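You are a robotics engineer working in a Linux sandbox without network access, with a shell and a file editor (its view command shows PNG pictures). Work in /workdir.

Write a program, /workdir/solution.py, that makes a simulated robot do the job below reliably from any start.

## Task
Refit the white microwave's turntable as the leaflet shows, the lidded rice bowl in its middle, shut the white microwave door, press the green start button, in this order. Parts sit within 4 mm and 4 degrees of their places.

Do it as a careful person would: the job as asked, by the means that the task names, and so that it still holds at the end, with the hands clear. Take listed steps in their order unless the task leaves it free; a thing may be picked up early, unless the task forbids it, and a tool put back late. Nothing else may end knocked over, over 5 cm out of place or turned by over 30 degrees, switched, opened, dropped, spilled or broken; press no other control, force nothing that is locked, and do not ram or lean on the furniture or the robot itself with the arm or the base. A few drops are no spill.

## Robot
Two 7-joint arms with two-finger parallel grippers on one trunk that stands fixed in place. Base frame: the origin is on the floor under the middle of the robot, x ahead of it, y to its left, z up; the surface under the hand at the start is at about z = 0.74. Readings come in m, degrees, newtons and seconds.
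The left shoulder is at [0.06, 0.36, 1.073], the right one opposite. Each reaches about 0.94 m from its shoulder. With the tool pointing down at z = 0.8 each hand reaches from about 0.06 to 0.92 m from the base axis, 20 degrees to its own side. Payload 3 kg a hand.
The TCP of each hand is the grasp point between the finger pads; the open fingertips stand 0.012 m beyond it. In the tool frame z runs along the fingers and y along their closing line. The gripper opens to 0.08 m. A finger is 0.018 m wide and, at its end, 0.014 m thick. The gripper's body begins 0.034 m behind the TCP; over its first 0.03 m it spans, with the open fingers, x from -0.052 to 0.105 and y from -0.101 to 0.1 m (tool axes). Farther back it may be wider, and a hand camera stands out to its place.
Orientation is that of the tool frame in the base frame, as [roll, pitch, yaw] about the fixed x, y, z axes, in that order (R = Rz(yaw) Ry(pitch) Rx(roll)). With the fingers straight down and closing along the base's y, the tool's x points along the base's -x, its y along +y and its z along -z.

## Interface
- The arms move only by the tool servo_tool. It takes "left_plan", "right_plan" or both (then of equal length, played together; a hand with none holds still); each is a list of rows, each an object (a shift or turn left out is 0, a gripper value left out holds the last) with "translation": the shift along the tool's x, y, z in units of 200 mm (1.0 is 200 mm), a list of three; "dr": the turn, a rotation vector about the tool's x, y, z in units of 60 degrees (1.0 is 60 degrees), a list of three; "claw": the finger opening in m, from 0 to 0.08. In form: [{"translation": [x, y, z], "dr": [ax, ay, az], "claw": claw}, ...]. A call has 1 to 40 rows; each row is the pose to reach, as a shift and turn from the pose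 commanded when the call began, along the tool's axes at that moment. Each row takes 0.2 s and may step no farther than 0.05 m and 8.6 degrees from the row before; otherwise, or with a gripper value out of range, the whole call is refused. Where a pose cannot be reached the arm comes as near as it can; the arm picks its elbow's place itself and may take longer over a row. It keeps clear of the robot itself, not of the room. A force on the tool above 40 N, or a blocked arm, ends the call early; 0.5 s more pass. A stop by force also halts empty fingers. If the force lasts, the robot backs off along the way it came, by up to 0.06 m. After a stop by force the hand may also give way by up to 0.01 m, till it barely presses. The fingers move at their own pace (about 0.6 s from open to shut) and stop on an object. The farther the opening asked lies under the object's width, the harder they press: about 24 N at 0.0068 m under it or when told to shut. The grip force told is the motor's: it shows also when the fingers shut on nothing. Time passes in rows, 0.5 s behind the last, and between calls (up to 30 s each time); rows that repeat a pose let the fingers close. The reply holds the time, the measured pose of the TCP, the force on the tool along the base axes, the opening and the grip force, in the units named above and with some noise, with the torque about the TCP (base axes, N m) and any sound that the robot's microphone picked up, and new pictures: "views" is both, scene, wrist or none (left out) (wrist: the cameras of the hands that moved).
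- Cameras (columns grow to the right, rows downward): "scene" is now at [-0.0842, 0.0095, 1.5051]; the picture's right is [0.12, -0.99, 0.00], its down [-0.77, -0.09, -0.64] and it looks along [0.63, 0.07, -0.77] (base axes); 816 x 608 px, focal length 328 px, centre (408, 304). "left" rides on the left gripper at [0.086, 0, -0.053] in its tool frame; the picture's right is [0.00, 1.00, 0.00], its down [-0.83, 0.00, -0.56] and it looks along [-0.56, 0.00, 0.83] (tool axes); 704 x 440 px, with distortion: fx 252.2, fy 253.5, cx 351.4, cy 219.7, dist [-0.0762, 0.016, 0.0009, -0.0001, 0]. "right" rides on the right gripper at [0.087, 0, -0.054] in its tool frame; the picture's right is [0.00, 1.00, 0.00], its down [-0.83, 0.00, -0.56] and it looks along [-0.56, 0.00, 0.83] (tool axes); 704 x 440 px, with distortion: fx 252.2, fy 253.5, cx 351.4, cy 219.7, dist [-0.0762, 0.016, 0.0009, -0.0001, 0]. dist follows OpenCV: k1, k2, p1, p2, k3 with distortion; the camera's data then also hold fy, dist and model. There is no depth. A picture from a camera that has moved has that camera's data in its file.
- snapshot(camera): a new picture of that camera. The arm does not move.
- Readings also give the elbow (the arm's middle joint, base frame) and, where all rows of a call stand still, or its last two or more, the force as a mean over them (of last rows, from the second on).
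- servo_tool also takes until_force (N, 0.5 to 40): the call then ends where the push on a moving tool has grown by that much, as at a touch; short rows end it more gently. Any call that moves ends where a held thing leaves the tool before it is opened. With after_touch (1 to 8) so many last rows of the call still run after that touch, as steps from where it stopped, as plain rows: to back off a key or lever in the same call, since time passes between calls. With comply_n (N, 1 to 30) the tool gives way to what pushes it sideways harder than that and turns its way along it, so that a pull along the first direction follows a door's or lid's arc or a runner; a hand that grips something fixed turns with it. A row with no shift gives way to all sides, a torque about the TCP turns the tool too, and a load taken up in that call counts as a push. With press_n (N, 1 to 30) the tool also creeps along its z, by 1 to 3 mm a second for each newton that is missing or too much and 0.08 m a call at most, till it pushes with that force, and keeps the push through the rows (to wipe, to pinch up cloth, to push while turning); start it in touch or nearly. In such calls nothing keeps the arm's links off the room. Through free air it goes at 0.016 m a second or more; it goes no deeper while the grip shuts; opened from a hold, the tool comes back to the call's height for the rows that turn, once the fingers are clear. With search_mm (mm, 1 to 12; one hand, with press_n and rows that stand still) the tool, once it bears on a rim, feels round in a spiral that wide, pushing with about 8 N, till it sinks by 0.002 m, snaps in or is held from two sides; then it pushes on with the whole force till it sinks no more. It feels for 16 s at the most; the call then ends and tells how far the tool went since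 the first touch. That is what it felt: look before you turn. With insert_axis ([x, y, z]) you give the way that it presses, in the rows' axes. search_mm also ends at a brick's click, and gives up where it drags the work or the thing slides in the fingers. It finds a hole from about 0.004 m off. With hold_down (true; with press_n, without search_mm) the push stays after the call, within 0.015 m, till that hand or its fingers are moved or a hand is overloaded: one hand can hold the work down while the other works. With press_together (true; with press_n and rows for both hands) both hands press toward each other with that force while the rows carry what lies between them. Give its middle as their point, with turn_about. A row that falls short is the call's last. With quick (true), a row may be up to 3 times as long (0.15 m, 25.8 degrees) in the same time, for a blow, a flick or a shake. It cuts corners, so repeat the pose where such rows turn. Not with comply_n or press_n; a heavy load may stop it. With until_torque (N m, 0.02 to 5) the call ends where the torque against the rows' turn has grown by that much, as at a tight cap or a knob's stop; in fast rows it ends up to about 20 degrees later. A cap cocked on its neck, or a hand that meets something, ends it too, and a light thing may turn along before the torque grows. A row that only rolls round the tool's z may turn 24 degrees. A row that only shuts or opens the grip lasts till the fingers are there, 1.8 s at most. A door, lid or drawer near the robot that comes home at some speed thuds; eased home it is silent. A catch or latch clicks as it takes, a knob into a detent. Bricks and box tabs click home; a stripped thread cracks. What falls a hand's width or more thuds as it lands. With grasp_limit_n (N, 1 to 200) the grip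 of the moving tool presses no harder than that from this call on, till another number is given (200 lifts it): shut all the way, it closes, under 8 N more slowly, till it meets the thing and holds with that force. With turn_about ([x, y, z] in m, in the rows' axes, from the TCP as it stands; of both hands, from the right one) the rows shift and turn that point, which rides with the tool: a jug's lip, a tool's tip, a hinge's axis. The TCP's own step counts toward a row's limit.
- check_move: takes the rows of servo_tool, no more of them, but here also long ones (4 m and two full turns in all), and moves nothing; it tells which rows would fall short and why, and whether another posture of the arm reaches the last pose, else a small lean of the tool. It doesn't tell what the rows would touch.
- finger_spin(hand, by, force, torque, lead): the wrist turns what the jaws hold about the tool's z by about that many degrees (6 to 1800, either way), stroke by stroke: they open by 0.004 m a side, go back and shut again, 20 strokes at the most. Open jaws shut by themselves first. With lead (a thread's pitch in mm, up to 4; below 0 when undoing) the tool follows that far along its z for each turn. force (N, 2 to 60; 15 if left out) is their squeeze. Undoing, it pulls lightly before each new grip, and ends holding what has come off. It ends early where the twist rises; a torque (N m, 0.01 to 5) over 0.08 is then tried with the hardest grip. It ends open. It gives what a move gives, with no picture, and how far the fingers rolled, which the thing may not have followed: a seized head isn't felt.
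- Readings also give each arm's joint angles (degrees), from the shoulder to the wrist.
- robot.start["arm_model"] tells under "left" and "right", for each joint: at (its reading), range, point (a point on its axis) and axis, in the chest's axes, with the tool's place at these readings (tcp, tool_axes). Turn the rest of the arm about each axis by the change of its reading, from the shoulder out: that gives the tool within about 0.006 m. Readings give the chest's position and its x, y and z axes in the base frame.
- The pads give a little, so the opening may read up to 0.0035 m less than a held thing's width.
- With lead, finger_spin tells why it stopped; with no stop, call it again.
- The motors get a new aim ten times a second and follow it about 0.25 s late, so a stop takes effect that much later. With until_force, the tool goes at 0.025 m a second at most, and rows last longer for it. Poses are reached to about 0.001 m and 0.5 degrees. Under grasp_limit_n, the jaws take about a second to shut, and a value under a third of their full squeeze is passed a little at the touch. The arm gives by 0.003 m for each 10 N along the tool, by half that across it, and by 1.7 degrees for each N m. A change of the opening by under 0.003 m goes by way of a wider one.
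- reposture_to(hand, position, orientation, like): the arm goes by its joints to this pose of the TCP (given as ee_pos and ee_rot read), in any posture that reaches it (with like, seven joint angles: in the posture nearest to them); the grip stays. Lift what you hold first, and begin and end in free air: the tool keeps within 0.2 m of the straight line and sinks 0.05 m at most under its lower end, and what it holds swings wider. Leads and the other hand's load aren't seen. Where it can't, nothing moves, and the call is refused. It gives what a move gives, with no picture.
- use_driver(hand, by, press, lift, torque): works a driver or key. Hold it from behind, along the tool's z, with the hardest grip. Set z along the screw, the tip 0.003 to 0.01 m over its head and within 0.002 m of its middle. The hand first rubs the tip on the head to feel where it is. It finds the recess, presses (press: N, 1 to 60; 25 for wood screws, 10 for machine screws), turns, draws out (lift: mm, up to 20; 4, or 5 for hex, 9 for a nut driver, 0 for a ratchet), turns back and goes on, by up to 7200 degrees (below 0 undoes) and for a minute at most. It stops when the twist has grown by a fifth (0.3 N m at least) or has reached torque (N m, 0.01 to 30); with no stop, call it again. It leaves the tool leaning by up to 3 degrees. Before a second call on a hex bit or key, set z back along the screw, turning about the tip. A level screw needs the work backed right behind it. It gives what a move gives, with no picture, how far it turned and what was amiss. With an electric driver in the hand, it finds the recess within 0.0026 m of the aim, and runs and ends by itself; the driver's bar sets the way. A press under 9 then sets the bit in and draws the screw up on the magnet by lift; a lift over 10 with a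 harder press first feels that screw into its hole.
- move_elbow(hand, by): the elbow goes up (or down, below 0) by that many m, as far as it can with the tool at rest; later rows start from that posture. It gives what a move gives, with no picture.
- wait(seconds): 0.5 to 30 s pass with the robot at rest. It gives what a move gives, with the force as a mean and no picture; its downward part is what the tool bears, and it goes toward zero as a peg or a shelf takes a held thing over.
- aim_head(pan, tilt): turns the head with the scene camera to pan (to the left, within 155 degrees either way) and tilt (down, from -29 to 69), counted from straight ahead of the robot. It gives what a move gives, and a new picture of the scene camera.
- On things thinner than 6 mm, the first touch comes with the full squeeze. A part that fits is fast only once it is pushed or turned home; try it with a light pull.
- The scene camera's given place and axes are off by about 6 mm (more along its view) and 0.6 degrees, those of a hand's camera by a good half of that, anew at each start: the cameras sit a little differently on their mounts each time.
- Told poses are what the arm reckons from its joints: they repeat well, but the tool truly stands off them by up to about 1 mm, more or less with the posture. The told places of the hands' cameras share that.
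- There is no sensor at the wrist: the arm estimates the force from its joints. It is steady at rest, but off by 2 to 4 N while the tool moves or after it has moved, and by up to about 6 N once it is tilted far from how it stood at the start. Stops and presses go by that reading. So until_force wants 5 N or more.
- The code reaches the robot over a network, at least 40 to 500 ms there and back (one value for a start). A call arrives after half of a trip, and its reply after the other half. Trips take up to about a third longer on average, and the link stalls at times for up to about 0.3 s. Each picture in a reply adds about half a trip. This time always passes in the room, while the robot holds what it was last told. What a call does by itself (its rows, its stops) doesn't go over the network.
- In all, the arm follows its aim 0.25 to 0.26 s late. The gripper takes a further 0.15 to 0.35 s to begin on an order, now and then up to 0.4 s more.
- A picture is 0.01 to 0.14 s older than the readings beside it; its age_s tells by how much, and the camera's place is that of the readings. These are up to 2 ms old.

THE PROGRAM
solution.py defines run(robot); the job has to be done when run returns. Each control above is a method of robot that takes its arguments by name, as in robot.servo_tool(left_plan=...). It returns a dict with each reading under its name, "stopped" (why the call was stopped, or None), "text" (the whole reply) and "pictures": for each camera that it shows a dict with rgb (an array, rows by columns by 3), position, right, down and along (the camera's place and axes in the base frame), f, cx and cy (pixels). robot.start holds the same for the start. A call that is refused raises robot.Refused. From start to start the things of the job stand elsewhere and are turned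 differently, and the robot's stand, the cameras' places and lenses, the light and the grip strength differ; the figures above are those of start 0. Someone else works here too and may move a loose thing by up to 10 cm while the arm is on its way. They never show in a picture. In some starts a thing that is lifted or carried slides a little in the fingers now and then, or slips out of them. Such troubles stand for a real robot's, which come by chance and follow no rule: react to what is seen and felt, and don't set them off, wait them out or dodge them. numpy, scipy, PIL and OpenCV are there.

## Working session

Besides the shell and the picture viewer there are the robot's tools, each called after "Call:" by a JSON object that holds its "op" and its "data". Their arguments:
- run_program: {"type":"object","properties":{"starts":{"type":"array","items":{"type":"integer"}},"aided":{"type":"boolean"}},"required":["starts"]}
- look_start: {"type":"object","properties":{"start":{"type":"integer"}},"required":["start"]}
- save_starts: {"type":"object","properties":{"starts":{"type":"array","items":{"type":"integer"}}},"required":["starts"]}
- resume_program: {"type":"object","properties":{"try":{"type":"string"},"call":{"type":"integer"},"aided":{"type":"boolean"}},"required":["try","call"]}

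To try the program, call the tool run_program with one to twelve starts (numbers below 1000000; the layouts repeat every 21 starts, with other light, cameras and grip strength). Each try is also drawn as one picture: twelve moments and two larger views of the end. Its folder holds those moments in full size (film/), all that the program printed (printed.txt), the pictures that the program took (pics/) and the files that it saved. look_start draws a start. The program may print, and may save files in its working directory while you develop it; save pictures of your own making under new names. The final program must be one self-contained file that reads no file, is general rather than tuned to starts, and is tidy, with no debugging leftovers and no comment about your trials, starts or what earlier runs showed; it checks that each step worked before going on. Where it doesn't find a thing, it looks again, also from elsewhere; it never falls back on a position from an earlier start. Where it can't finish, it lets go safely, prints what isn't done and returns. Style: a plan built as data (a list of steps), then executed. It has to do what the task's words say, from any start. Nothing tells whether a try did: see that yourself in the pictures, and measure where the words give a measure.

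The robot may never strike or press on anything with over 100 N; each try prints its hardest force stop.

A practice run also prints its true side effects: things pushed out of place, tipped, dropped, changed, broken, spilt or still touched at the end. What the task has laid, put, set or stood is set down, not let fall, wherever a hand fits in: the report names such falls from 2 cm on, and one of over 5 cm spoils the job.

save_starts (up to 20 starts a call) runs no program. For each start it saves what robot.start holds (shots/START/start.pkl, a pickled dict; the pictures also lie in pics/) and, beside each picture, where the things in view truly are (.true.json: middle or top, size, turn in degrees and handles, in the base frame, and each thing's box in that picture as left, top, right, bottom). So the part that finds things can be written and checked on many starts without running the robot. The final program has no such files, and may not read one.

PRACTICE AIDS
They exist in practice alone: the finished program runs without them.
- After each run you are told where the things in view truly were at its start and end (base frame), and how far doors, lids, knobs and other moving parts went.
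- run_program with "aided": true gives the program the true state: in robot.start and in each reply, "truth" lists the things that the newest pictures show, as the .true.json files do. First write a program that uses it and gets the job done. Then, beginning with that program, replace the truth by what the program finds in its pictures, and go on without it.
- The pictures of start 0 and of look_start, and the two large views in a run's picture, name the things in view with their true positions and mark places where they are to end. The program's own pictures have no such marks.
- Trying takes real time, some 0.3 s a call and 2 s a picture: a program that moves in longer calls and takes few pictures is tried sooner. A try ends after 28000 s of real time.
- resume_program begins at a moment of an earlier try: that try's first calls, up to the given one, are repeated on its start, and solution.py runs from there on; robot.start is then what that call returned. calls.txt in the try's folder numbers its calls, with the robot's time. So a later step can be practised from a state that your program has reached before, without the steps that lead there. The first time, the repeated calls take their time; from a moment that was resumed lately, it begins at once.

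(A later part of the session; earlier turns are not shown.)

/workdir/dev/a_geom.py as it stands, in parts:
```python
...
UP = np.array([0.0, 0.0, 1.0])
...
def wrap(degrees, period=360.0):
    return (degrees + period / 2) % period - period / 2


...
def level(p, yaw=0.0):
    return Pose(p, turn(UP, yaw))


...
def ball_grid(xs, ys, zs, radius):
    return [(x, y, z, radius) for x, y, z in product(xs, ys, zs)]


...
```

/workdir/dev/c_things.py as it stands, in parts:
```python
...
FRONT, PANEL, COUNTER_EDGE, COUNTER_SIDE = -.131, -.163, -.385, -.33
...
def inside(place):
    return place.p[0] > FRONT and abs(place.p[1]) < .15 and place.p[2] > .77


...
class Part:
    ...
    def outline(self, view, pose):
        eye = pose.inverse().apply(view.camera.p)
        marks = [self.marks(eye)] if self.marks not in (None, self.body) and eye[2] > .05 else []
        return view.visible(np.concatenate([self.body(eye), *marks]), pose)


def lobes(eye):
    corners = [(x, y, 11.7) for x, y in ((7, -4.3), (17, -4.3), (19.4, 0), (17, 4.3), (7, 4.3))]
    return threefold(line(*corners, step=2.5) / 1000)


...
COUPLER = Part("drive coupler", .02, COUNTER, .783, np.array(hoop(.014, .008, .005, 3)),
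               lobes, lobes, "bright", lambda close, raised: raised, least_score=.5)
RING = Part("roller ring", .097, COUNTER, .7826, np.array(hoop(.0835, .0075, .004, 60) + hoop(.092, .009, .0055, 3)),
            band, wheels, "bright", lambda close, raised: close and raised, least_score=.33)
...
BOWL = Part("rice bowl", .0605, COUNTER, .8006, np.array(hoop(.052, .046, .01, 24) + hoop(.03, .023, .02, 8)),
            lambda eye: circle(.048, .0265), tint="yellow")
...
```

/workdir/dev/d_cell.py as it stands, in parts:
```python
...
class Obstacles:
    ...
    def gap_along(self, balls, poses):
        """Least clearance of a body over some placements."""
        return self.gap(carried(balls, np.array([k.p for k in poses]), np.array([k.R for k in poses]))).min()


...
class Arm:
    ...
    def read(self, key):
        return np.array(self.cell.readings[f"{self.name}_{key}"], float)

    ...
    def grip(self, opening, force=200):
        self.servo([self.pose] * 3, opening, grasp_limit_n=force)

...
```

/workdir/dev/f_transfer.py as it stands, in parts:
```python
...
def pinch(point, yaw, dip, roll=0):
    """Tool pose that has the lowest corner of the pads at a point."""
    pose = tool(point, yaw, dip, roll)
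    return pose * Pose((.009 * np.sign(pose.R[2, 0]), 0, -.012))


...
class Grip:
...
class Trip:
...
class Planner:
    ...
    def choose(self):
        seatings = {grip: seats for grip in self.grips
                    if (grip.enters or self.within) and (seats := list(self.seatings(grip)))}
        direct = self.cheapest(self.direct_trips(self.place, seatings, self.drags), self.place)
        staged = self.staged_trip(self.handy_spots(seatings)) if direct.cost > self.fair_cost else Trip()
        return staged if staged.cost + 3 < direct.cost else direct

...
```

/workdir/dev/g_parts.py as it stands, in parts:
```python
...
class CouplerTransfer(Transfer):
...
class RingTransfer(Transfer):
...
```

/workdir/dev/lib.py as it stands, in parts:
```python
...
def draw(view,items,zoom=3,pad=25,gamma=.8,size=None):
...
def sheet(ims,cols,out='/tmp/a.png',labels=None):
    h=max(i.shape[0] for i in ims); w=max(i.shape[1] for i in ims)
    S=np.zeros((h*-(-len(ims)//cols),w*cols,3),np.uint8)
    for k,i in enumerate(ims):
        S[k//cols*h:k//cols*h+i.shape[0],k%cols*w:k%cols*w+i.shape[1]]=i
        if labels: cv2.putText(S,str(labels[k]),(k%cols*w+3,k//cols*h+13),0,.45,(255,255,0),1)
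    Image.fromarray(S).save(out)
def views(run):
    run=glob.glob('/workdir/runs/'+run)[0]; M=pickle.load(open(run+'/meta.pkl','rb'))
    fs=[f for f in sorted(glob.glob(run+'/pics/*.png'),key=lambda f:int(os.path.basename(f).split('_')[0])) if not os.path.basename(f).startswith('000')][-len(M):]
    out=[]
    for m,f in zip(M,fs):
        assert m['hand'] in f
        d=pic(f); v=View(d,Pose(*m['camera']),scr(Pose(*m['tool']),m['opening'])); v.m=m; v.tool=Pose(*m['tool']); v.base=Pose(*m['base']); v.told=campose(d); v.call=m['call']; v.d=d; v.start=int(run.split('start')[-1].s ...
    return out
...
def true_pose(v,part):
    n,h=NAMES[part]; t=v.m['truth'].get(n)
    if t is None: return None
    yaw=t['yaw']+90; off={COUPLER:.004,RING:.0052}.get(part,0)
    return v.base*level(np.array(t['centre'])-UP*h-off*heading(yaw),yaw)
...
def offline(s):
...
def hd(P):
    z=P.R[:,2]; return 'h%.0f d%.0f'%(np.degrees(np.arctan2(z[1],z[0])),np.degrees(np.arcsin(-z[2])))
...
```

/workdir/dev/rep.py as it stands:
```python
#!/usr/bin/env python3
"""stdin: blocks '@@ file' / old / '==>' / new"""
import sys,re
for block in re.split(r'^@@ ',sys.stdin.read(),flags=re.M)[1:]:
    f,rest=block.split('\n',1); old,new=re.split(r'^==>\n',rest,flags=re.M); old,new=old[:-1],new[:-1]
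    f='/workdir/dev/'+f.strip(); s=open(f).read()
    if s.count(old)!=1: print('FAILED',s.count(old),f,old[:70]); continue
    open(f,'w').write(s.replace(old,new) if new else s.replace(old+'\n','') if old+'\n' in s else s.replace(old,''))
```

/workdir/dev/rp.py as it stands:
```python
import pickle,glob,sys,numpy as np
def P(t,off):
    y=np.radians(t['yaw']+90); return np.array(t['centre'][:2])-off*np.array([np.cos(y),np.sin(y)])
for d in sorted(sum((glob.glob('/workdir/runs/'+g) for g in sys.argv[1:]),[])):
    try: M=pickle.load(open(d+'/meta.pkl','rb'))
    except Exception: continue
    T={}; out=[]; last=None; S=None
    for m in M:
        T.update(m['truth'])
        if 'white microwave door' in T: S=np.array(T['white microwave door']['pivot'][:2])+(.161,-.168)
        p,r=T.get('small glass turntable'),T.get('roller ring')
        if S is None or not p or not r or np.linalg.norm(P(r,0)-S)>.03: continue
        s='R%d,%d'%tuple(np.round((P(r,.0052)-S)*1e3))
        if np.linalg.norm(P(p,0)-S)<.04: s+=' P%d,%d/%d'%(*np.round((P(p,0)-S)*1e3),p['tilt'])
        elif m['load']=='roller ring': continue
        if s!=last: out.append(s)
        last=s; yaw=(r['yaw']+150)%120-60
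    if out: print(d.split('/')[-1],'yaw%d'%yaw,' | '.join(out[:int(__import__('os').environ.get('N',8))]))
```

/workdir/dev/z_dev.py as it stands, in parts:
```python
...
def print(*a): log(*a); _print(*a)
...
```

```bash
cd /workdir/dev; cat > t58.py <<'EOF'
exec(open('lib.py').read())
V=views('056_start91'); ims=[];L=[]
for v in V[5:14]:
    T=true_pose(v,COUPLER)
    if T is None: T=last
    last=T
    ims.append(draw(v,[(lobes(UP),T),(COUPLER.outline(v,T),T)],pad=40,size=(420,330),gamma=.6)); L.append('%d %s'%(v.call,v.m['by']))
sheet(ims,3,labels=L)
EOF
python3 t58.py
```

```text
(no output)
```

View /tmp/a.png

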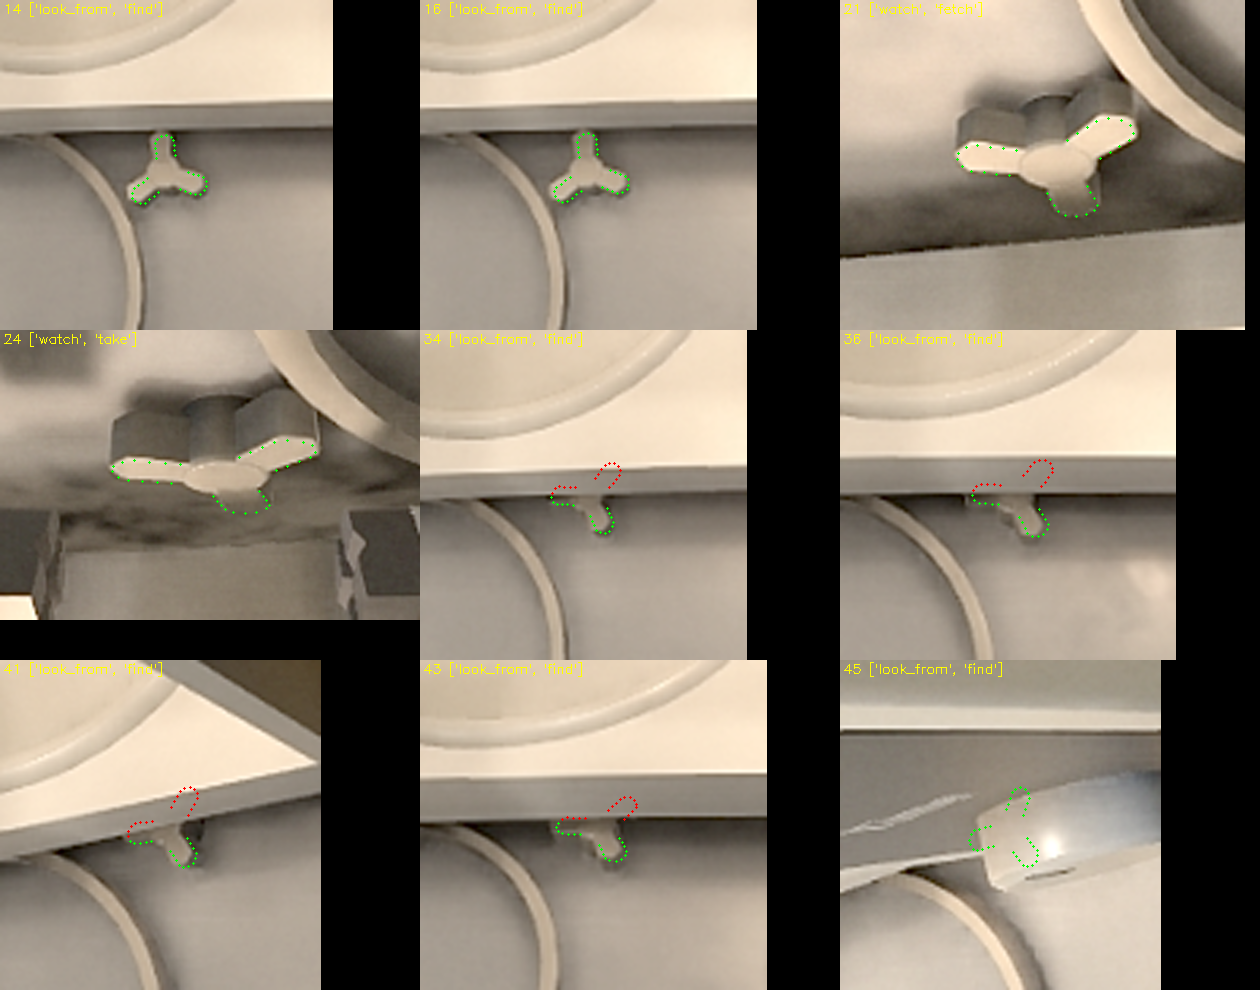

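```bash
cd /workdir/runs; for r in 046_* 048_* 049_* 054_* 056_*; do s=${r##*start}; echo "L$((s%21)) $r: $(sed -n '/== put the drive/,/== lay/p' $r/log.txt | grep -E '^trip|^put the drive|^survey drive' | sed -e 's/ to \[.*cost/ c/' -e 's/put the drive coupler on the shaft://' -e 's/survey drive coupler.*true/@/' -e 's/ tilt 0//' -e 's/ [0-9]*s$//' -e 's/drag \[0. 0.\]//' -e 's/0.74 *\]/]/' -e 's/trip //' | uniq | tr '\n' '|' | tr -s ' ' | cut -c1-230)"; done | sort -V
```

```text
L0 046_start21: @ [-0.221 0.014 ] yaw -3|right h57 d58 w 0.0337 c 5.0|@ [-0.341 -0.241 ] yaw 1|right h1 d40 w 0.0337 c 3.9|
L0 049_start63: @ [-0.222 0.015 ] yaw -3|right h58 d58 w 0.0337 c 4.3| the drive coupler is no longer where it was|@ [-0.244 0.101 ] yaw -2|right h59 d48 w 0.0086 c 6.9|@ [-0.341 -0.237 ] yaw -1|right h0 d40 w 0.0337 c 4.4|
L0 056_start84: @ [-0.222 0.016 ] yaw -3|right h28 d64 w 0.03 c 8.8|@ [-0.344 -0.203 ] yaw 20|right h21 d40 w 0.0337 c 4.6|
L1 048_start43: @ [-0.203 -0.037 ] yaw 4|right h5 d64 w 0.0086 c 5.9|@ [-0.344 -0.038 ] yaw -17|right h-16 d40 w 0.0337 c 2.5|
L1 049_start64: @ [-0.203 -0.037 ] yaw 4|right h5 d73 w 0.0086 c 5.7|@ [-0.339 0. ] yaw -120|right h0 d40 w 0.0337 c 2.4|
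L1 056_start85: @ [-0.204 -0.037 ] yaw 4|right h5 d64 w 0.0086 c 9.6|@ [-0.34 -0.04 ] yaw -20|right h-20 d40 w 0.0337 c 3.8|
L2 046_start23: @ [-0.224 0.075 ] yaw -8|right h52 d40 w 0.0337 c 9.1| the drive coupler is no longer where it was|@ [-0.288 0.066 ] yaw 11|right h71 d58 w 0.0086 c 7.6|@ [-0.34 -0.281 ] yaw 20|left h20 d40 w 0.0337 c 5.5|
L2 048_start23: @ [-0.224 0.075 ] yaw -8|right h52 d40 w 0.0337 c 9.2|
L2 049_start65: @ [-0.228 0.075 ] yaw -8|right h52 d58 w 0.0086 c 5.4|@ [-0.341 -0.239 ] yaw 0|right h-0 d40 w 0.0337 c 4.3|
L2 056_start86: @ [-0.225 0.076 ] yaw -8|right h52 d44 w 0.0337 c 10.1|right h52 d44 w 0.0337 c 7.3|@ [-0.339 -0.24 ] yaw -3|right h-2 d40 w 0.0337 c 6.1|
L3 046_start24: @ [-0.171 -0.085 ] yaw -2|right h-14 d70 w 0.0086 c 9.1|@ [-0.341 -0.039 ] yaw -20|right h-19 d40 w 0.0337 c 3.6|
L3 048_start24: @ [-0.171 -0.084 ] yaw -2|right h-20 d83 w 0.03 c 9.4|@ [-0.338 -0.039 ] yaw -19|right h-18 d40 w 0.0337 c 3.1|
L3 049_start66: @ [-0.175 -0.081 ] yaw -2|right h-13 d70 w 0.0086 c 6.8|@ [-0.341 -0.04 ] yaw -31|right h-30 d40 w 0.0337 c 1.6|
L3 056_start87: @ [-0.172 -0.083 ] yaw -2|right h-14 d70 w 0.0086 c 11.8|right h-2 d40 w 0.0337 c 4.6|@ [-0.172 -0.083 ] yaw -2|right h-2 d40 w 0.0337 c 4.4|
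L4 049_start67: @ [-0.184 -0.112 ] yaw 17|right h-31 d83 w 0.0337 c 13.9|right h17 d40 w 0.0337 drag [-0.02 0. ] c 5.3|@ [-0.184 -0.112 ] yaw 17|right h17 d40 w 0.0337 drag [-0.02 0. ] c 5.3| the drive coupler is no longer where it was|@ [-0.26 -
L4 056_start88: @ [-0.182 -0.112 ] yaw 17|right h-31 d83 w 0.0337 c 18.9|left h17 d40 w 0.0337 drag [-0.02 0. ] c 6.0|@ [-0.182 -0.112 ] yaw 17|left h17 d40 w 0.0337 drag [-0.02 0. ] c 6.0|
L5 046_start26: @ [-0.344 -0.272 ] yaw -17|right h-17 d40 w 0.0337 c 2.0|
L5 048_start47: @ [-0.341 -0.274 ] yaw -17|right h-17 d40 w 0.0337 c 2.5|
L5 049_start68: @ [-0.343 -0.271 ] yaw -17|right h-16 d40 w 0.0337 c 3.8|
L5 056_start89: @ [-0.341 -0.275 ] yaw -16|right h-17 d40 w 0.0337 c 3.8|
L6 046_start27: @ [-0.16 -0.005 ] yaw -28|right h-29 d64 w 0.0337 c 10.9|@ [-0.332 -0.031 ] yaw -19|left h-18 d40 w 0.0337 c 5.4|
L6 048_start27: @ [-0.16 -0.006 ] yaw -28|right h-29 d64 w 0.0337 c 10.6|@ [-0.354 -0.031 ] yaw -26|left h-24 d40 w 0.0337 c 7.2| the left arm did not get through: stopped in row 4 (left hand): the held thing left the tool; the commanded pose is 
L6 049_start69: @ [-0.16 -0.005 ] yaw -28|right h-30 d58 w 0.0337 c 9.7|@ [-0.341 -0.039 ] yaw -20|left h-20 d40 w 0.0337 c 5.4|
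L6 056_start90: @ [-0.16 -0.006 ] yaw -28|right h-30 d73 w 0.0337 c 13.4|right h-30 d58 w 0.0337 c 11.8|@ [-0.259 0.078 ] yaw 97|left h97 d40 w 0.0337 c 7.9|
L7 048_start49: @ [-0.147 -0.038 ] yaw 8|right h-10 d70 w 0.03 drag [-0.02 -0.02] c 12.2|right h-10 d58 w 0.03 drag [-0.02 -0.02] c 10.6| the hand met something on its way to the drive coupler|@ [-0.147 -0.038 ] yaw 8|right h-10 d73 w 0.03 drag [
L7 049_start70: @ [-0.146 -0.041 ] yaw 8|right h-10 d70 w 0.03 drag [-0.02 -0.02] c 13.1|right h-10 d58 w 0.03 drag [-0.02 -0.02] c 11.4| the hand met something on its way to the drive coupler|@ [-0.146 -0.041 ] yaw 8|right h-10 d73 w 0.03 drag [
L7 056_start91: @ [-0.146 -0.044 ] yaw 8|right h-9 d68 w 0.03 drag [-0.02 -0.02] c 15.6|right h-9 d52 w 0.03 drag [-0.02 -0.02] c 12.8| the fingers missed the drive coupler|@ [-0.125 -0.042 ] yaw 85| the drive coupler was not found|@ [-0.125 -0.0
L8 049_start71: @ [-0.165 -0.143 ] yaw -53|NONE [-0.162 -0.144 ] -54|right h6 d48 w 0.0086 drag [-0.02 0. ] c 5.8|@ [-0.165 -0.143 ] yaw -53|right h6 d48 w 0.0086 drag [-0.02 0. ] c 6.0|@ [-0.34 -0.04 ] yaw -21|right h-20 d40 w 0.0337 c 1.8|
L8 056_start92: @ [-0.165 -0.144 ] yaw -53|right h-41 d64 w 0.0337 c 19.7|right h7 d48 w 0.0086 drag [-0.02 0. ] c 10.2|@ [-0.165 -0.144 ] yaw -53|right h7 d48 w 0.0086 drag [-0.02 0. ] c 9.6|@ [-0.221 -0.119 ] yaw -120|left h-0 d40 w 0.0337 c 5.
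L9 054_start72: @ [-0.24 0.065 ] yaw 5|right h65 d58 w 0.0086 c 7.1|@ [-0.34 -0.239 ] yaw -1|left h-0 d40 w 0.0337 c 5.7|
L10 046_start31: @ [-0.218 0.08 ] yaw 12|right h72 d73 w 0.0086 c 4.0|@ [-0.341 -0.28 ] yaw 1|right h1 d40 w 0.0337 c 1.9|
L10 054_start73: @ [-0.217 0.078 ] yaw 12|right h73 d73 w 0.0086 c 5.9|@ [-0.338 -0.195 ] yaw 20|right h20 d40 w 0.0337 drag [-0.02 0. ] c 3.8|
L11 046_start32: @ [-0.187 -0.087 ] yaw 19|right h-88 d64 w 0.0337 c 17.7|right h-40 d40 w 0.0337 c 8.7|@ [-0.187 -0.087 ] yaw 19|right h-40 d40 w 0.0337 c 8.5| the right arm did not get through: stopped in row 3 (right hand): the arm was blocked 
L11 054_start74: @ [-0.189 -0.086 ] yaw 19|left h-89 d64 w 0.0337 c 16.9|left h19 d40 w 0.0337 c 6.4|@ [-0.189 -0.086 ] yaw 19|left h19 d40 w 0.0337 c 6.4|
L12 046_start33: @ [-0.176 -0.046 ] yaw -10|right h-10 d73 w 0.0086 c 5.8|@ [-0.34 -0.04 ] yaw -21|left h-20 d40 w 0.0337 c 3.9|
L12 048_start33: @ [-0.176 -0.046 ] yaw -10|right h-10 d73 w 0.0086 c 5.8|@ [-0.34 -0.041 ] yaw -21|left h-21 d40 w 0.0337 c 3.9| the left arm found no free way|
L12 054_start75: @ [-0.174 -0.043 ] yaw -10|right h-9 d73 w 0.0086 c 6.2|@ [-0.339 -0.039 ] yaw -20|right h-19 d40 w 0.0337 c 4.3| the drive coupler is no longer where it was|@ [-0.316 -0.058 ] yaw -20|left h-20 d40 w 0.0337 c 7.5|
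L13 048_start55: @ [-0.183 -0.088 ] yaw -21|right h-20 d83 w 0.0086 c 8.1|@ [-0.338 0.048 ] yaw -101|right h20 d40 w 0.0337 c 7.0|
L13 054_start76: @ [-0.184 -0.088 ] yaw -21|right h-21 d83 w 0.0086 c 9.3| the right arm did not get through: stopped in row 8 (right hand): the held thing left the tool; the commanded pose is now the measured one|@ [-0.145 -0.093 ] yaw -22|NONE [
L13 056_start97: @ [-0.187 -0.089 ] yaw -21|right h-21 d83 w 0.0086 c 13.8|right h-21 d64 w 0.0086 c 5.6|@ [-0.187 -0.089 ] yaw -21|right h-21 d64 w 0.0337 c 5.1|@ [-0.174 -0.122 ] yaw -19|right h-19 d40 w 0.0337 c 4.3|
L14 048_start56: @ [-0.361 -0.025 ] yaw 180|right h3 d44 w 0.0337 c 5.1|@ [-0.339 -0.28 ] yaw -122|left h-2 d40 w 0.0337 c 4.1|
L14 054_start77: @ [-0.358 -0.029 ] yaw -180|right h1 d39 w 0.0086 c 4.4| the drive coupler is no longer where it was|@ [-0.358 -0.029 ] yaw -180|right h11 d39 w 0.03 c 6.7| the drive coupler is no longer where it was|@ [-0.358 -0.029 ] yaw -180|r
L14 056_start98: @ [-0.358 -0.028 ] yaw -180|right h-30 d58 w 0.03 c 9.4|@ [-0.339 0.039 ] yaw -99|left h21 d40 w 0.0337 c 4.5|
L15 046_start36: @ [-0.229 -0.003 ] yaw 26|right h27 d70 w 0.0086 c 7.9|@ [-0.342 -0.281 ] yaw 20|right h80 d40 w 0.0337 c 6.4| the right arm did not get through: stopped in row 6 (right hand): the arm was blocked; the commanded pose is now the me
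L15 054_start78: @ [-0.232 -0.004 ] yaw 26|right h56 d70 w 0.03 c 10.4|right h26 d58 w 0.0337 c 10.1| the fingers missed the drive coupler|@ [-0.245 -0.012 ] yaw 55|right h-124 d70 w 0.0337 c 10.9|right h56 d64 w 0.0086 c 10.5|@ [-0.341 -0.078 ] y
L16 046_start37: @ [-0.223 0.079 ] yaw 35|right h66 d48 w 0.03 c 5.8|@ [-0.342 -0.201 ] yaw 18|left h19 d40 w 0.0337 c 3.9|
L16 048_start37: @ [-0.223 0.079 ] yaw 35|right h67 d48 w 0.03 c 5.9|@ [-0.34 -0.2 ] yaw 19|left h18 d40 w 0.0337 c 4.1|
L16 054_start79: @ [-0.224 0.082 ] yaw 35|right h66 d48 w 0.03 c 4.8| the roller ring has come into the way|@ [-0.224 0.082 ] yaw 35|left h66 d64 w 0.03 c 6.4|@ [-0.353 -0.249 ] yaw 23|left h24 d40 w 0.0337 c 3.6|
L16 056_start100: @ [-0.222 0.082 ] yaw 35|right h67 d48 w 0.03 c 7.5|@ [-0.34 -0.199 ] yaw 20|left h20 d40 w 0.0337 c 2.7|
L17 048_start59: @ [-0.295 0.035 ] yaw 1|right h60 d58 w 0.0337 c 3.9|@ [-0.34 -0.24 ] yaw 0|left h-0 d40 w 0.0337 c 2.9|
L17 054_start80: @ [-0.295 0.035 ] yaw 1|right h60 d58 w 0.0337 c 3.9|@ [-0.341 -0.282 ] yaw -1|left h-0 d40 w 0.0337 c 2.8|right h-45 d39 w 0.0086 c 5.8| the drive coupler is no longer where it was|
L18 046_start39: @ [-0.146 -0.1 ] yaw 17|NONE [-0.147 -0.1 ] 17|right h-13 d48 w 0.03 drag [-0.02 0. ] c 7.5|@ [-0.146 -0.1 ] yaw 17|right h-12 d48 w 0.03 drag [-0.02 0. ] c 7.9|@ [-0.341 0.001 ] yaw 20|right h20 d40 w 0.0337 c 5.2| the drive coup
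L18 049_start60: @ [-0.148 -0.101 ] yaw 17|NONE [-0.145 -0.1 ] 17|right h-13 d48 w 0.03 drag [-0.02 0. ] c 9.6|@ [-0.148 -0.101 ] yaw 17|right h-12 d48 w 0.03 drag [-0.02 0. ] c 10.6|right h-30 d73 w 0.0086 drag [-0.02 0. ] c 10.5|@ [-0.339 -0.281
L18 054_start81: @ [-0.147 -0.1 ] yaw 17|right h-31 d83 w 0.0086 drag [-0.02 -0.02] c 16.2|right h-13 d48 w 0.03 drag [-0.02 0. ] c 6.8|@ [-0.147 -0.1 ] yaw 17|right h-13 d48 w 0.03 drag [-0.02 0. ] c 8.2|@ [-0.341 -0.001 ] yaw 20|right h20 d40 w 
L19 049_start61: @ [-0.191 -0.099 ] yaw 33|right h-99 d73 w 0.0337 c 14.2|right h-27 d44 w 0.0337 c 4.2|@ [-0.191 -0.099 ] yaw 33|right h3 d48 w 0.03 c 4.6|@ [-0.339 -0.001 ] yaw 20|right h20 d40 w 0.0337 c 3.4|
L19 054_start82: @ [-0.194 -0.097 ] yaw 33|right h-99 d73 w 0.0337 c 15.7|right h-27 d44 w 0.0337 c 4.8|@ [-0.194 -0.097 ] yaw 33|right h4 d48 w 0.03 c 6.3|@ [-0.339 0.002 ] yaw 19|right h19 d40 w 0.0337 c 4.1|
L20 046_start41: @ [-0.18 -0.16 ] yaw -4|NONE [-0.177 -0.16 ] -5|right h-65 d64 w 0.0086 drag [-0.02 0. ] c 11.1|@ [-0.18 -0.16 ] yaw -4|right h-65 d64 w 0.0086 drag [-0.02 0. ] c 11.2|right h-65 d64 w 0.0086 drag [-0.02 0. ] c 11.1| the right arm
L20 048_start41: @ [-0.179 -0.161 ] yaw -4|NONE [-0.177 -0.16 ] -5|right h-65 d64 w 0.0086 drag [-0.02 0. ] c 11.1|@ [-0.179 -0.161 ] yaw -4|right h-65 d64 w 0.0086 drag [0. 0.02] c 12.7|right h-65 d64 w 0.0086 drag [-0.02 0. ] c 11.4|@ [-0.34 0. 
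L20 049_start62: @ [-0.18 -0.16 ] yaw -4|NONE [-0.178 -0.159 ] -4|right h-64 d64 w 0.0086 c 10.7|@ [-0.18 -0.16 ] yaw -4|right h-65 d64 w 0.0086 c 11.5|right h-65 d64 w 0.0086 c 11.0| the right arm did not get through: stopped (right hand): the he
L20 054_start83: @ [-0.18 -0.159 ] yaw -4|NONE [-0.178 -0.158 ] -5|right h-65 d64 w 0.0086 c 11.8|@ [-0.18 -0.159 ] yaw -4|right h-65 d64 w 0.0086 c 12.0|right h-65 d64 w 0.0086 c 11.8|@ [-0.345 -0.036 ] yaw 18|right h19 d40 w 0.0337 c 4.3| the ri
```

```bash
cd /workdir/runs; for r in 048_start49 049_start70; do echo "== $r"; sed -n '/== put the drive/,/== lay/p' $r/log.txt | grep -vE '^survey (roller|glass|rice|lid)' | grep -E '^trip|^put the drive|^survey drive|^confirm|stopped' | sed -e 's/ q \[[^]]*\]//' | cut -c1-190 | head -16; done; echo; sed -n '/== put the drive/,/== lay/p' 054_start78/log.txt | grep -B8 'fingers missed' | sed -e 's/ q \[[^]]*\]//' | cut -c1-190
```

```text
== 048_start49
survey drive coupler [-0.1437 -0.0405  0.74  ] 8 0.7 ERR [ 3.1 -2.2  0.1] 0 true [-0.147 -0.038  0.74 ] yaw 8 tilt 0
trip right h-10 d70 w 0.03 drag [-0.02 -0.02] to [-0.34 -0.04  0.74] 0 cost 12.2 6s
trip right h-10 d58 w 0.03 drag [-0.02 -0.02] to [-0.34 -0.24  0.74] 0 cost 10.6 6s
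confirm [-0.002   0.0002  0.    ] 0.89 ERR [ 1.2 -1.9  0.1] -0 true [-0.147 -0.038  0.74 ] yaw 8 tilt 0
confirm [-0.      0.0001  0.    ] 0.86 ERR [ 1.1 -1.8  0.1] -0 true [-0.147 -0.038  0.74 ] yaw 8 tilt 0
  #22 r serv t61 [-0.1479 -0.0431  0.7622] h-10 d70 F [0.7 1.9 0.9] o0.0441 g0  {'stopped': "stopped in row 6 (right hand): the force on the tool changed by as much as was asked; the command
put the drive coupler on the shaft: the hand met something on its way to the drive coupler
survey drive coupler [-0.144  -0.0405  0.74  ] 8 0.73 ERR [ 2.8 -2.1  0.1] -0 true [-0.147 -0.038  0.74 ] yaw 8 tilt 0
trip right h-10 d73 w 0.03 drag [-0.02 -0.02] to [-0.34 -0.04  0.74] 0 cost 13.2 6s
trip right h-10 d58 w 0.03 drag [-0.02 -0.02] to [-0.34 -0.24  0.74] 0 cost 11.7 6s
confirm [-0.0011  0.0019  0.    ] 0.79 ERR [ 1.7 -0.2  0.1] -1 true [-0.147 -0.038  0.74 ] yaw 8 tilt 0
confirm [ 0.0006 -0.0005  0.    ] 0.72 ERR [ 2.4 -0.6  0.1] -1 true [-0.147 -0.038  0.74 ] yaw 8 tilt 0
  #36 r serv t105 [-0.1461 -0.0416  0.7619] h-10 d73 F [ 1.8 -0.3  0.2] o0.0439 g1  {'stopped': "stopped in row 6 (right hand): the force on the tool changed by as much as was asked; the com
put the drive coupler on the shaft: the hand met something on its way to the drive coupler
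survey drive coupler [-0.1439 -0.0404  0.74  ] 9 0.78 ERR [ 2.9 -2.   0.1] 0 true [-0.147 -0.038  0.74 ] yaw 8 tilt 0
trip left h-9 d73 w 0.03 drag [-0.02 -0.02] to [-0.34 -0.04  0.74] 0 cost 14.3 5s
== 049_start70
survey drive coupler [-0.1435 -0.0411  0.74  ] 8 0.77 ERR [ 2.1 -0.2 -0.1] -0 true [-0.146 -0.041  0.74 ] yaw 8 tilt 0
trip right h-10 d70 w 0.03 drag [-0.02 -0.02] to [-0.34 -0.04  0.74] 0 cost 13.1 5s
trip right h-10 d58 w 0.03 drag [-0.02 -0.02] to [-0.34 -0.24  0.74] 0 cost 11.4 5s
confirm [-0.0016 -0.0006  0.    ] 0.88 ERR [ 0.5 -0.8 -0.1] 0 true [-0.146 -0.041  0.74 ] yaw 8 tilt 0
confirm [-0.0003 -0.0001  0.    ] 0.76 ERR [ 0.2 -0.9 -0.1] -1 true [-0.146 -0.041  0.74 ] yaw 8 tilt 0
  #20 r serv t62 [-0.1475 -0.0446  0.7615] h-9 d70 F [ 0.5 -0.6  1.9] o0.0441 g0  {'stopped': "stopped in row 6 (right hand): the force on the tool changed by as much as was asked; the comma
put the drive coupler on the shaft: the hand met something on its way to the drive coupler
survey drive coupler [-0.1438 -0.0411  0.74  ] 8 0.77 ERR [ 1.9 -0.2 -0.1] -0 true [-0.146 -0.041  0.74 ] yaw 8 tilt 0
trip right h-10 d73 w 0.03 drag [-0.02 -0.02] to [-0.34 -0.04  0.74] 0 cost 15.7 5s
trip right h-10 d58 w 0.03 drag [-0.02 -0.02] to [-0.34 -0.24  0.74] 0 cost 15.1 6s
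confirm [-0.0009 -0.      0.    ] 0.85 ERR [ 0.9 -0.2 -0.1] -1 true [-0.146 -0.041  0.74 ] yaw 8 tilt 0
confirm [0.0008 0.     0.    ] 0.79 ERR [ 1.7 -0.2 -0.1] -1 true [-0.146 -0.041  0.74 ] yaw 8 tilt 0
  #34 r serv t109 [-0.146  -0.044   0.7617] h-10 d73 F [-0.6  0.1  1.7] o0.0441 g0  {'stopped': "stopped in row 6 (right hand): the force on the tool changed by as much as was asked; the com
  #44 r serv t129 [-0.3423 -0.0453  0.7629] h-28 d73 F [0.4 0.2 1.3] o0.0267 g14  {'stopped': "stopped in row 12 (right hand): the force on the tool changed by as much as was asked; the comm
survey drive coupler [-0.34   -0.0383  0.74  ] 0 0.75 ERR [ 1.6  0.4 -0.1] 1 true [-0.342 -0.039  0.74 ] yaw -1 tilt 0
trip left h0 d40 w 0.0337 drag [0. 0.] to [0.    0.    0.783] 20 cost 3.8 0s

confirm [-0.0015 -0.0018  0.    ] 0.75 ERR [1.3 1.1 0. ] 0 true [-0.232 -0.004  0.74 ] yaw 26 tilt 0
  #19 r serv t72 [-0.2393 -0.0092  0.8106] h56 d70 F [-2.9 -1.7 -2.1] o0.0439 g0  
  #20 r serv t74 [-0.236  -0.0038  0.7718] h56 d70 F [-3.1 -1.1 -0.3] o0.0439 g0  
confirm [-0.0008  0.0001  0.    ] 0.77 ERR [0.5 1.2 0. ] -1 true [-0.232 -0.004  0.74 ] yaw 26 tilt 0
  #22 r serv t79 [-0.2363  0.0008  0.7561] h56 d70 F [ 0.2 -1.1  0.7] o0.0439 g0  
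  #23 r serv t82 [-0.2358  0.0001  0.7562] h56 d70 F [-0.7  0.5 -0.2] o0.0093 g14  
  #24 r serv t83 [-0.2358  0.0001  0.7562] h56 d70 F [-0.8  0.5 -0.3] o0.0442 g0  
  #25 r serv t86 [-0.2406 -0.0088  0.8092] h55 d70 F [-1.4  0.4 -4.4] o0.0442 g0  
put the drive coupler on the shaft: the fingers missed the drive coupler
```

```bash
cd /workdir/dev; python3 rep.py <<'EOF'
@@ a_geom.py
    return np.array(ball_grid((0,), sides * (opening / 2 + .006), (.003,), .009)
==>
    return np.array(ball_grid((0,), sides * (opening / 2 + .006), (.003,), .009)
                    + ball_grid((-.006, .006), sides * (opening / 2 + .011), (.006,), .003)
@@ g_parts.py
            yield Grip(pinch(corner, yaw + skew, dip, roll), width, abs(skew) / 12 + 300 * height, False)
==>
            doubt = abs(skew) / 12 + 300 * height + 2 * (point is notch and dip > 50)
            yield Grip(pinch(corner, yaw + skew, dip, roll), width, doubt, False)
@@ c_things.py
               lobes, lobes, "bright", lambda close, raised: raised, least_score=.5)
==>
               lobes, lobes, "bright", lambda close, raised: raised, least_score=.5, least_tilt=10)
EOF
cat > t59.py <<'EOF'
exec(open('lib.py').read())
def d(T,c):
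    if T.arm is None: return 'NONE'
    G=c.places[COUPLER]*T.grip.pose
    return '%s %s w%.3f g%.1f %s c%.1f'%(T.arm.name[0],hd(G),T.grip.width,T.grip.cost,'IN' if inside(T.goal) else T.goal.p[:2].round(2),T.cost)
for s in map(int,sys.argv[1].split(',')):
    c=offline(s); c.places={p:level(P.p,wrap(P.yaw,120) if p.marks else 0) for p,P in c.places.items()}
    print('L%d'%s,'%.3f'%np.linalg.norm(c.places[RING].p-c.places[COUPLER].p),*[n+' '+d(CouplerTransfer(c,ig).choose(),c)+' |' for n,ig in (('',None),('-bowl',BOWL),('-ring',RING))],flush=True)
EOF
(python3 t59.py 7,6,0,1,2,3,4,8,9,10 > /tmp/f1.txt &); python3 t59.py 11,12,13,14,15,16,17,18,19,20 > /tmp/f2.txt; sleep 5; cat /tmp/f1.txt /tmp/f2.txt
```

```text
L7 0.111  NONE | -bowl r h-10 d48 w0.030 g2.5 [-0.22 -0.16] c16.6 | -ring r h8 d58 w0.034 g0.6 [-0.18  0.04] c9.5 |
L6 0.102  r h-28 d73 w0.034 g1.5 [-0.26  0.08] c14.3 | -bowl r h-28 d64 w0.034 g1.5 [-0.26 -0.12] c12.5 | -ring r h-28 d64 w0.034 g0.6 [-0.26  0.08] c9.6 |
L0 0.042  r h-63 d83 w0.009 g0.6 [-0.34 -0.04] c10.0 | -bowl r h57 d58 w0.009 g0.6 [-0.26  0.04] c6.4 | -ring r h57 d83 w0.009 g0.6 [-0.18  0.04] c10.2 |
L1 0.115  l h4 d73 w0.009 g0.6 [-0.34  0.  ] c10.7 | -bowl r h4 d58 w0.009 g0.6 [-0.26 -0.16] c5.8 | -ring r h64 d83 w0.034 g1.5 [-0.18  0.04] c9.9 |
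L2 0.022  r h52 d44 w0.034 g0.0 [-0.34 -0.24] c10.1 | -bowl r h52 d44 w0.034 g0.0 [-0.26 -0.08] c7.3 | -ring r h64 d48 w0.009 g1.6 [-0.26  0.08] c9.9 |
L3 0.175  r h-14 d70 w0.009 g1.6 [-0.34 -0.04] c11.3 | -bowl r h-2 d40 w0.034 g0.0 IN c3.8 | -ring l h-14 d70 w0.009 g1.6 [-0.34  0.04] c12.2 |
L4 0.170  r h-31 d83 w0.034 g2.5 [-0.34 -0.04] c18.1 | -bowl l h17 d40 w0.034 g0.0 IN c5.5 | -ring r h-31 d83 w0.034 g2.5 [-0.34  0.04] c17.6 |
L8 0.216  r h-41 d64 w0.034 g2.5 [-0.34  0.04] c19.1 | -bowl r h7 d48 w0.009 g0.6 [-0.26 -0.16] c9.3 | -ring r h-41 d64 w0.034 g2.5 [-0.18  0.04] c17.2 |
L9 0.008  r h65 d58 w0.009 g0.6 [-0.34 -0.24] c9.3 | -bowl r h65 d64 w0.009 g0.6 [-0.26 -0.08] c7.5 | -ring r h125 d73 w0.034 g0.6 [-0.26  0.08] c7.7 |
L10 0.032  r h72 d73 w0.009 g0.6 [-0.34 -0.2 ] c8.6 | -bowl r h72 d73 w0.009 g0.6 [-0.22 -0.16] c7.6 | -ring r h72 d73 w0.009 g1.5 [-0.18  0.04] c8.6 |
L11 0.166  l h-89 d64 w0.034 g2.5 [-0.34 -0.2 ] c19.4 | -bowl l h19 d40 w0.034 g0.0 IN c6.7 | -ring r h-89 d64 w0.034 g2.5 [-0.18  0.04] c18.2 |
L12 0.124  r h-10 d73 w0.009 g0.6 [-0.34 -0.04] c8.7 | -bowl r h-10 d73 w0.009 g0.6 [-0.26 -0.16] c7.8 | -ring r h-70 d83 w0.009 g1.5 [-0.3  -0.04] c10.6 |
L13 0.138  r h-21 d83 w0.009 g1.5 [-0.34 -0.04] c13.4 | -bowl r h-21 d64 w0.034 g0.6 [-0.26 -0.2 ] c6.2 | -ring r h-21 d83 w0.009 g1.5 [-0.3  -0.04] c12.9 |
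L14 0.171  r h0 d58 w0.009 g0.6 [-0.34  0.04] c9.3 | -bowl l h60 d40 w0.034 g0.0 IN c6.0 | -ring r h-60 d64 w0.009 g0.6 [-0.26  0.08] c9.6 |
L15 0.036  r h-34 d70 w0.009 g0.6 [-0.34 -0.08] c13.5 | -bowl r h26 d58 w0.034 g0.6 [-0.26 -0.2 ] c12.4 | -ring r h26 d64 w0.009 g0.6 [-0.26  0.08] c12.8 |
L16 0.028  r h66 d48 w0.030 g0.6 [-0.34 -0.2 ] c7.1 | -bowl r h66 d48 w0.030 g0.6 [-0.26 -0.16] c6.9 | -ring r h66 d48 w0.030 g0.6 [-0.34 -0.2 ] c7.1 |
L17 0.039  r h61 d70 w0.009 g0.6 [-0.34 -0.2 ] c7.1 | -bowl r h61 d48 w0.009 g0.6 [-0.26 -0.2 ] c6.3 | -ring r h61 d70 w0.009 g0.6 [-0.34 -0.2 ] c7.1 |
L18 0.187  NONE | -bowl r h-13 d48 w0.030 g0.6 [-0.26 -0.08] c10.7 | -ring NONE |
L19 0.164  r h-99 d73 w0.034 g2.5 [-0.34  0.  ] c18.6 | -bowl r h-27 d44 w0.034 g0.0 [-0.26 -0.12] c6.0 | -ring l h-99 d73 w0.034 g2.5 [-0.26  0.08] c19.8 |
L20 0.230  NONE | -bowl r h-64 d64 w0.009 g1.5 [-0.26 -0.2 ] c14.2 | -ring NONE |
```

```bash
cd /workdir/dev; python3 rep.py <<'EOF'
@@ g_parts.py
        if trip.arm is None:
            self.dislodge()
==>
        if trip.arm is None:
            self.cell.failures.append(trip)
            self.dislodge()
@@ g_parts.py
        """Shifts a part that offers no grip, if there is a means to."""
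==>
        """Frees a part that offers no grip, if there is a means to."""
@@ g_parts.py
    def confirm(self, view, place):
        """A view from above also shows whether the dark bore faces up."""
==>
    def beside_ring(self):
        return RING.radius < np.linalg.norm(self.place.p - self.cell.places[RING].p) < .12 and not self.within

    def choose(self):
        """Between the ring and the microwave the fingers would have too little room."""
        hemmed_in = self.beside_ring() and self.place.p[0] > FRONT - .022
        return Trip() if hemmed_in and len(self.cell.failures) < 2 else super().choose()

    def dislodge(self):
        if self.beside_ring():
            RingTransfer(self.cell).dislodge()

    def confirm(self, view, place):
        """A view from above also shows whether the dark bore faces up."""
@@ g_parts.py
            if self.within or self.around.gap_along(RING.balls, [self.place + (drag + UP * .002)]) < 0:
==>
            passed = [self.place + (drag * share + UP * .002) for share in (.3, .6, 1)]
            if self.within or self.around.gap_along(RING.balls, passed) < 0:
@@ d_cell.py
        self.failures = []      # trips of the present step that were stopped on the way
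==>
        self.failures = []      # trips of the present step that found no way through
EOF
(python3 fake.py 7,28,70 > /tmp/f1.txt 2>&1 &) ; python3 fake.py 91,112,133 > /tmp/f2.txt 2>&1; sleep 10; cat /tmp/f1.txt /tmp/f2.txt | cut -c1-400
```

```text
7 L7 63s (raked right [-0.274  0.023]) | put the drive coupler on the shaft: there was no free way to fetch the drive coupler | @bring_home>run | (bowl off) | (lid to [-0.286 -0.245]) {'pler': 0.9}
28 L7 64s (raked right [-0.274  0.023]) | put the drive coupler on the shaft: there was no free way to fetch the drive coupler | @bring_home>run | (bowl to [-0.331 -0.057]) | (bowl off) | (lid off) {'pler': 0.9}
70 L7 58s (raked right [-0.274  0.023]) | put the drive coupler on the shaft: there was no free way to fetch the drive coupler | @bring_home>run | (bowl to [-0.235 -0.129]) {'pler': 0.9}
91 L7 76s (raked right [-0.274  0.023]) | put the drive coupler on the shaft: there was no free way to fetch the drive coupler | @bring_home>run | (bowl to [-0.257 -0.051]) | (bowl off) {'pler': 0.9}
112 L7 67s (raked right [-0.274  0.023]) | put the drive coupler on the shaft: there was no free way to fetch the drive coupler | @bring_home>run | (pler to [-0.177 -0.102]) | (bowl off) | (lid off) {}
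133 L7 52s (ring off) {'pler': 0.9}
```

```bash
cd /workdir/dev; N=14 python3 rp.py '056_*'; cd ../runs; grep -H -E 'excess|^   ring|nudge' 056_*/log.txt | sed -e 's/056_start//' -e 's/.log.txt//' -e 's/true.*//' | tr -s ' ' | awk -F: '{a[$1]=a[$1] "|" $2} END {for (k in a) print k, a[k]}'
```

```text
056_start100 yaw-1 R-2,-4 | R0,1 | R0,1 P-8,-1/11 | R4,1 P-15,-1/8 | R4,1 P3,0/7 | R3,1 P3,1/2 | R0,0 P0,0/0 | R0,0 P0,-1/0
056_start84 yaw-11 R-1,1 | R-1,1 P-13,2/15 | R-1,1 P-10,2/7 | R-1,-1 P-6,8/6 | R-1,-1 P2,-1/7 | R-3,-1 P2,-2/1 | R-3,-1 P-4,-1/0 | R0,0 P-1,0/0
056_start85 yaw-11 R-2,2 | R-1,1 | R-1,1 P-9,-1/13 | R3,0 P-11,1/7 | R1,0 P5,-1/7 | R1,-1 P5,-1/2 | R-6,0 P-2,-1/0 | R-1,0 P3,-1/0
056_start86 yaw-10 R-1,1 | R-1,-1 | R-1,-1 P-10,2/10 | R3,-2 P-14,1/8 | R2,-3 P3,-2/7 | R1,-2 P3,-2/2 | R0,-2 P-2,-1/0
056_start87 yaw0 R-1,-3 | R0,0 | R0,0 P-16,0/14 | R4,0 P-15,-2/8 | R4,-2 P-22,-2/9 | R4,-2 P-2,-6/7 | R2,-2 P-3,-6/3 | R-3,-1 P-4,-1/0 | R0,-1 P-1,0/0 | R0,-1 P0,0/0
056_start88 yaw-11 R0,0 | R0,0 P-9,-2/12 | R3,-1 P-13,0/8 | R2,-1 P3,-2/7 | R1,-1 P4,-2/2 | R0,-1 P-3,-2/0 | R0,-1 P-3,-1/0
056_start89 yaw0 R1,-3 | R-2,-4 | R1,-2 | R1,-2 P-8,-1/13 | R1,-2 P-10,0/7 | R1,-2 P3,-1/7 | R0,-2 P4,-1/2 | R0,-2 P-3,-1/0 | R1,-2 P-2,-1/0 | R1,-2 P-1,1/0
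056_start90 yaw-11 R0,0 | R0,0 P-6,0/9 | R3,0 P-14,1/8 | R3,0 P3,1/7 | R2,0 P4,1/2 | R0,0 P1,1/0
056_start92 yaw11 R-1,0 | R-1,0 P-8,-1/12 | R3,1 P-11,1/8 | R3,1 P5,1/7 | R1,1 P4,1/3 | R0,1 P2,0/0
056_start97 yaw-10 R1,1 | R0,2 | R0,2 P-6,0/9 | R3,1 P-13,0/7 | R2,2 P6,1/7 | R1,1 P4,0/2 | R-3,1 P0,0/0 | R1,1 P3,-2/0 | R1,1 P-1,-2/0
056_start98 yaw-20 R-1,2 | R-1,2 P-12,1/14 | R3,0 P-13,3/8 | R3,0 P1,0/8 | R2,0 P2,0/3 | R1,0 P1,-1/0 | R1,0 P1,0/0
84 | ring [0.0008 0.0021 0.7826] 0.37 ERR [ 2.2 -0.3 0.7] 0 | excess 0.0041|nudge [0.0031 0.0005 0. ]
85 | ring [ 0.0036 -0.0009 0.7826] 0.4 ERR [ 2.9 -1.3 0.5] 0 | excess 0.0017|nudge [ 0.0057 -0.0001 0. ]
86 | ring [ 0.0047 -0.0019 0.7826] 0.37 ERR [1.1 0. 0.6] -0 | excess 0.0014
87 | ring [ 0.0055 -0.0002 0.7826] 0.38 ERR [1.8 0.2 0.5] 0 | excess 0.0069|nudge [0.002 0.0025 0. ]
88 | ring [ 0.0064 -0.0001 0.7826] 0.33 ERR [3.4 0.7 0.7] 0 | excess 0.0014
89 | ring [ 0.0014 -0.0001 0.7826] 0.34 ERR [1.8 2.4 0.7] -1 | excess 0.0013|nudge [ 0.0027 -0.0006 0. ]
90 | ring [ 0.0031 -0.0016 0.7826] 0.41 ERR [ 1.1 -1.3 0.4] -0 | excess 0.0004
92 | ring [-0.0016 -0.0003 0.7826] 0.36 ERR [-2.3 -0.9 0.6] -1 | excess 0.0026
97 | ring [0.0057 0.0021 0.7826] 0.25 ERR [7. 2.4 0.4] -1 | excess 0.0019|nudge [ 0.0044 -0.0016 0. ]|nudge [-0.0043 0.0001 0. ]
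98 | ring [0.0069 0.0007 0.7826] 0.28 ERR [2.5 1.6 0.7] -1 | excess 0.0019
100 | ring [0.0049 0.0002 0.7826] 0.4 ERR [ 0.6 -1.9 0.5] 0 | excess 0.0025
```

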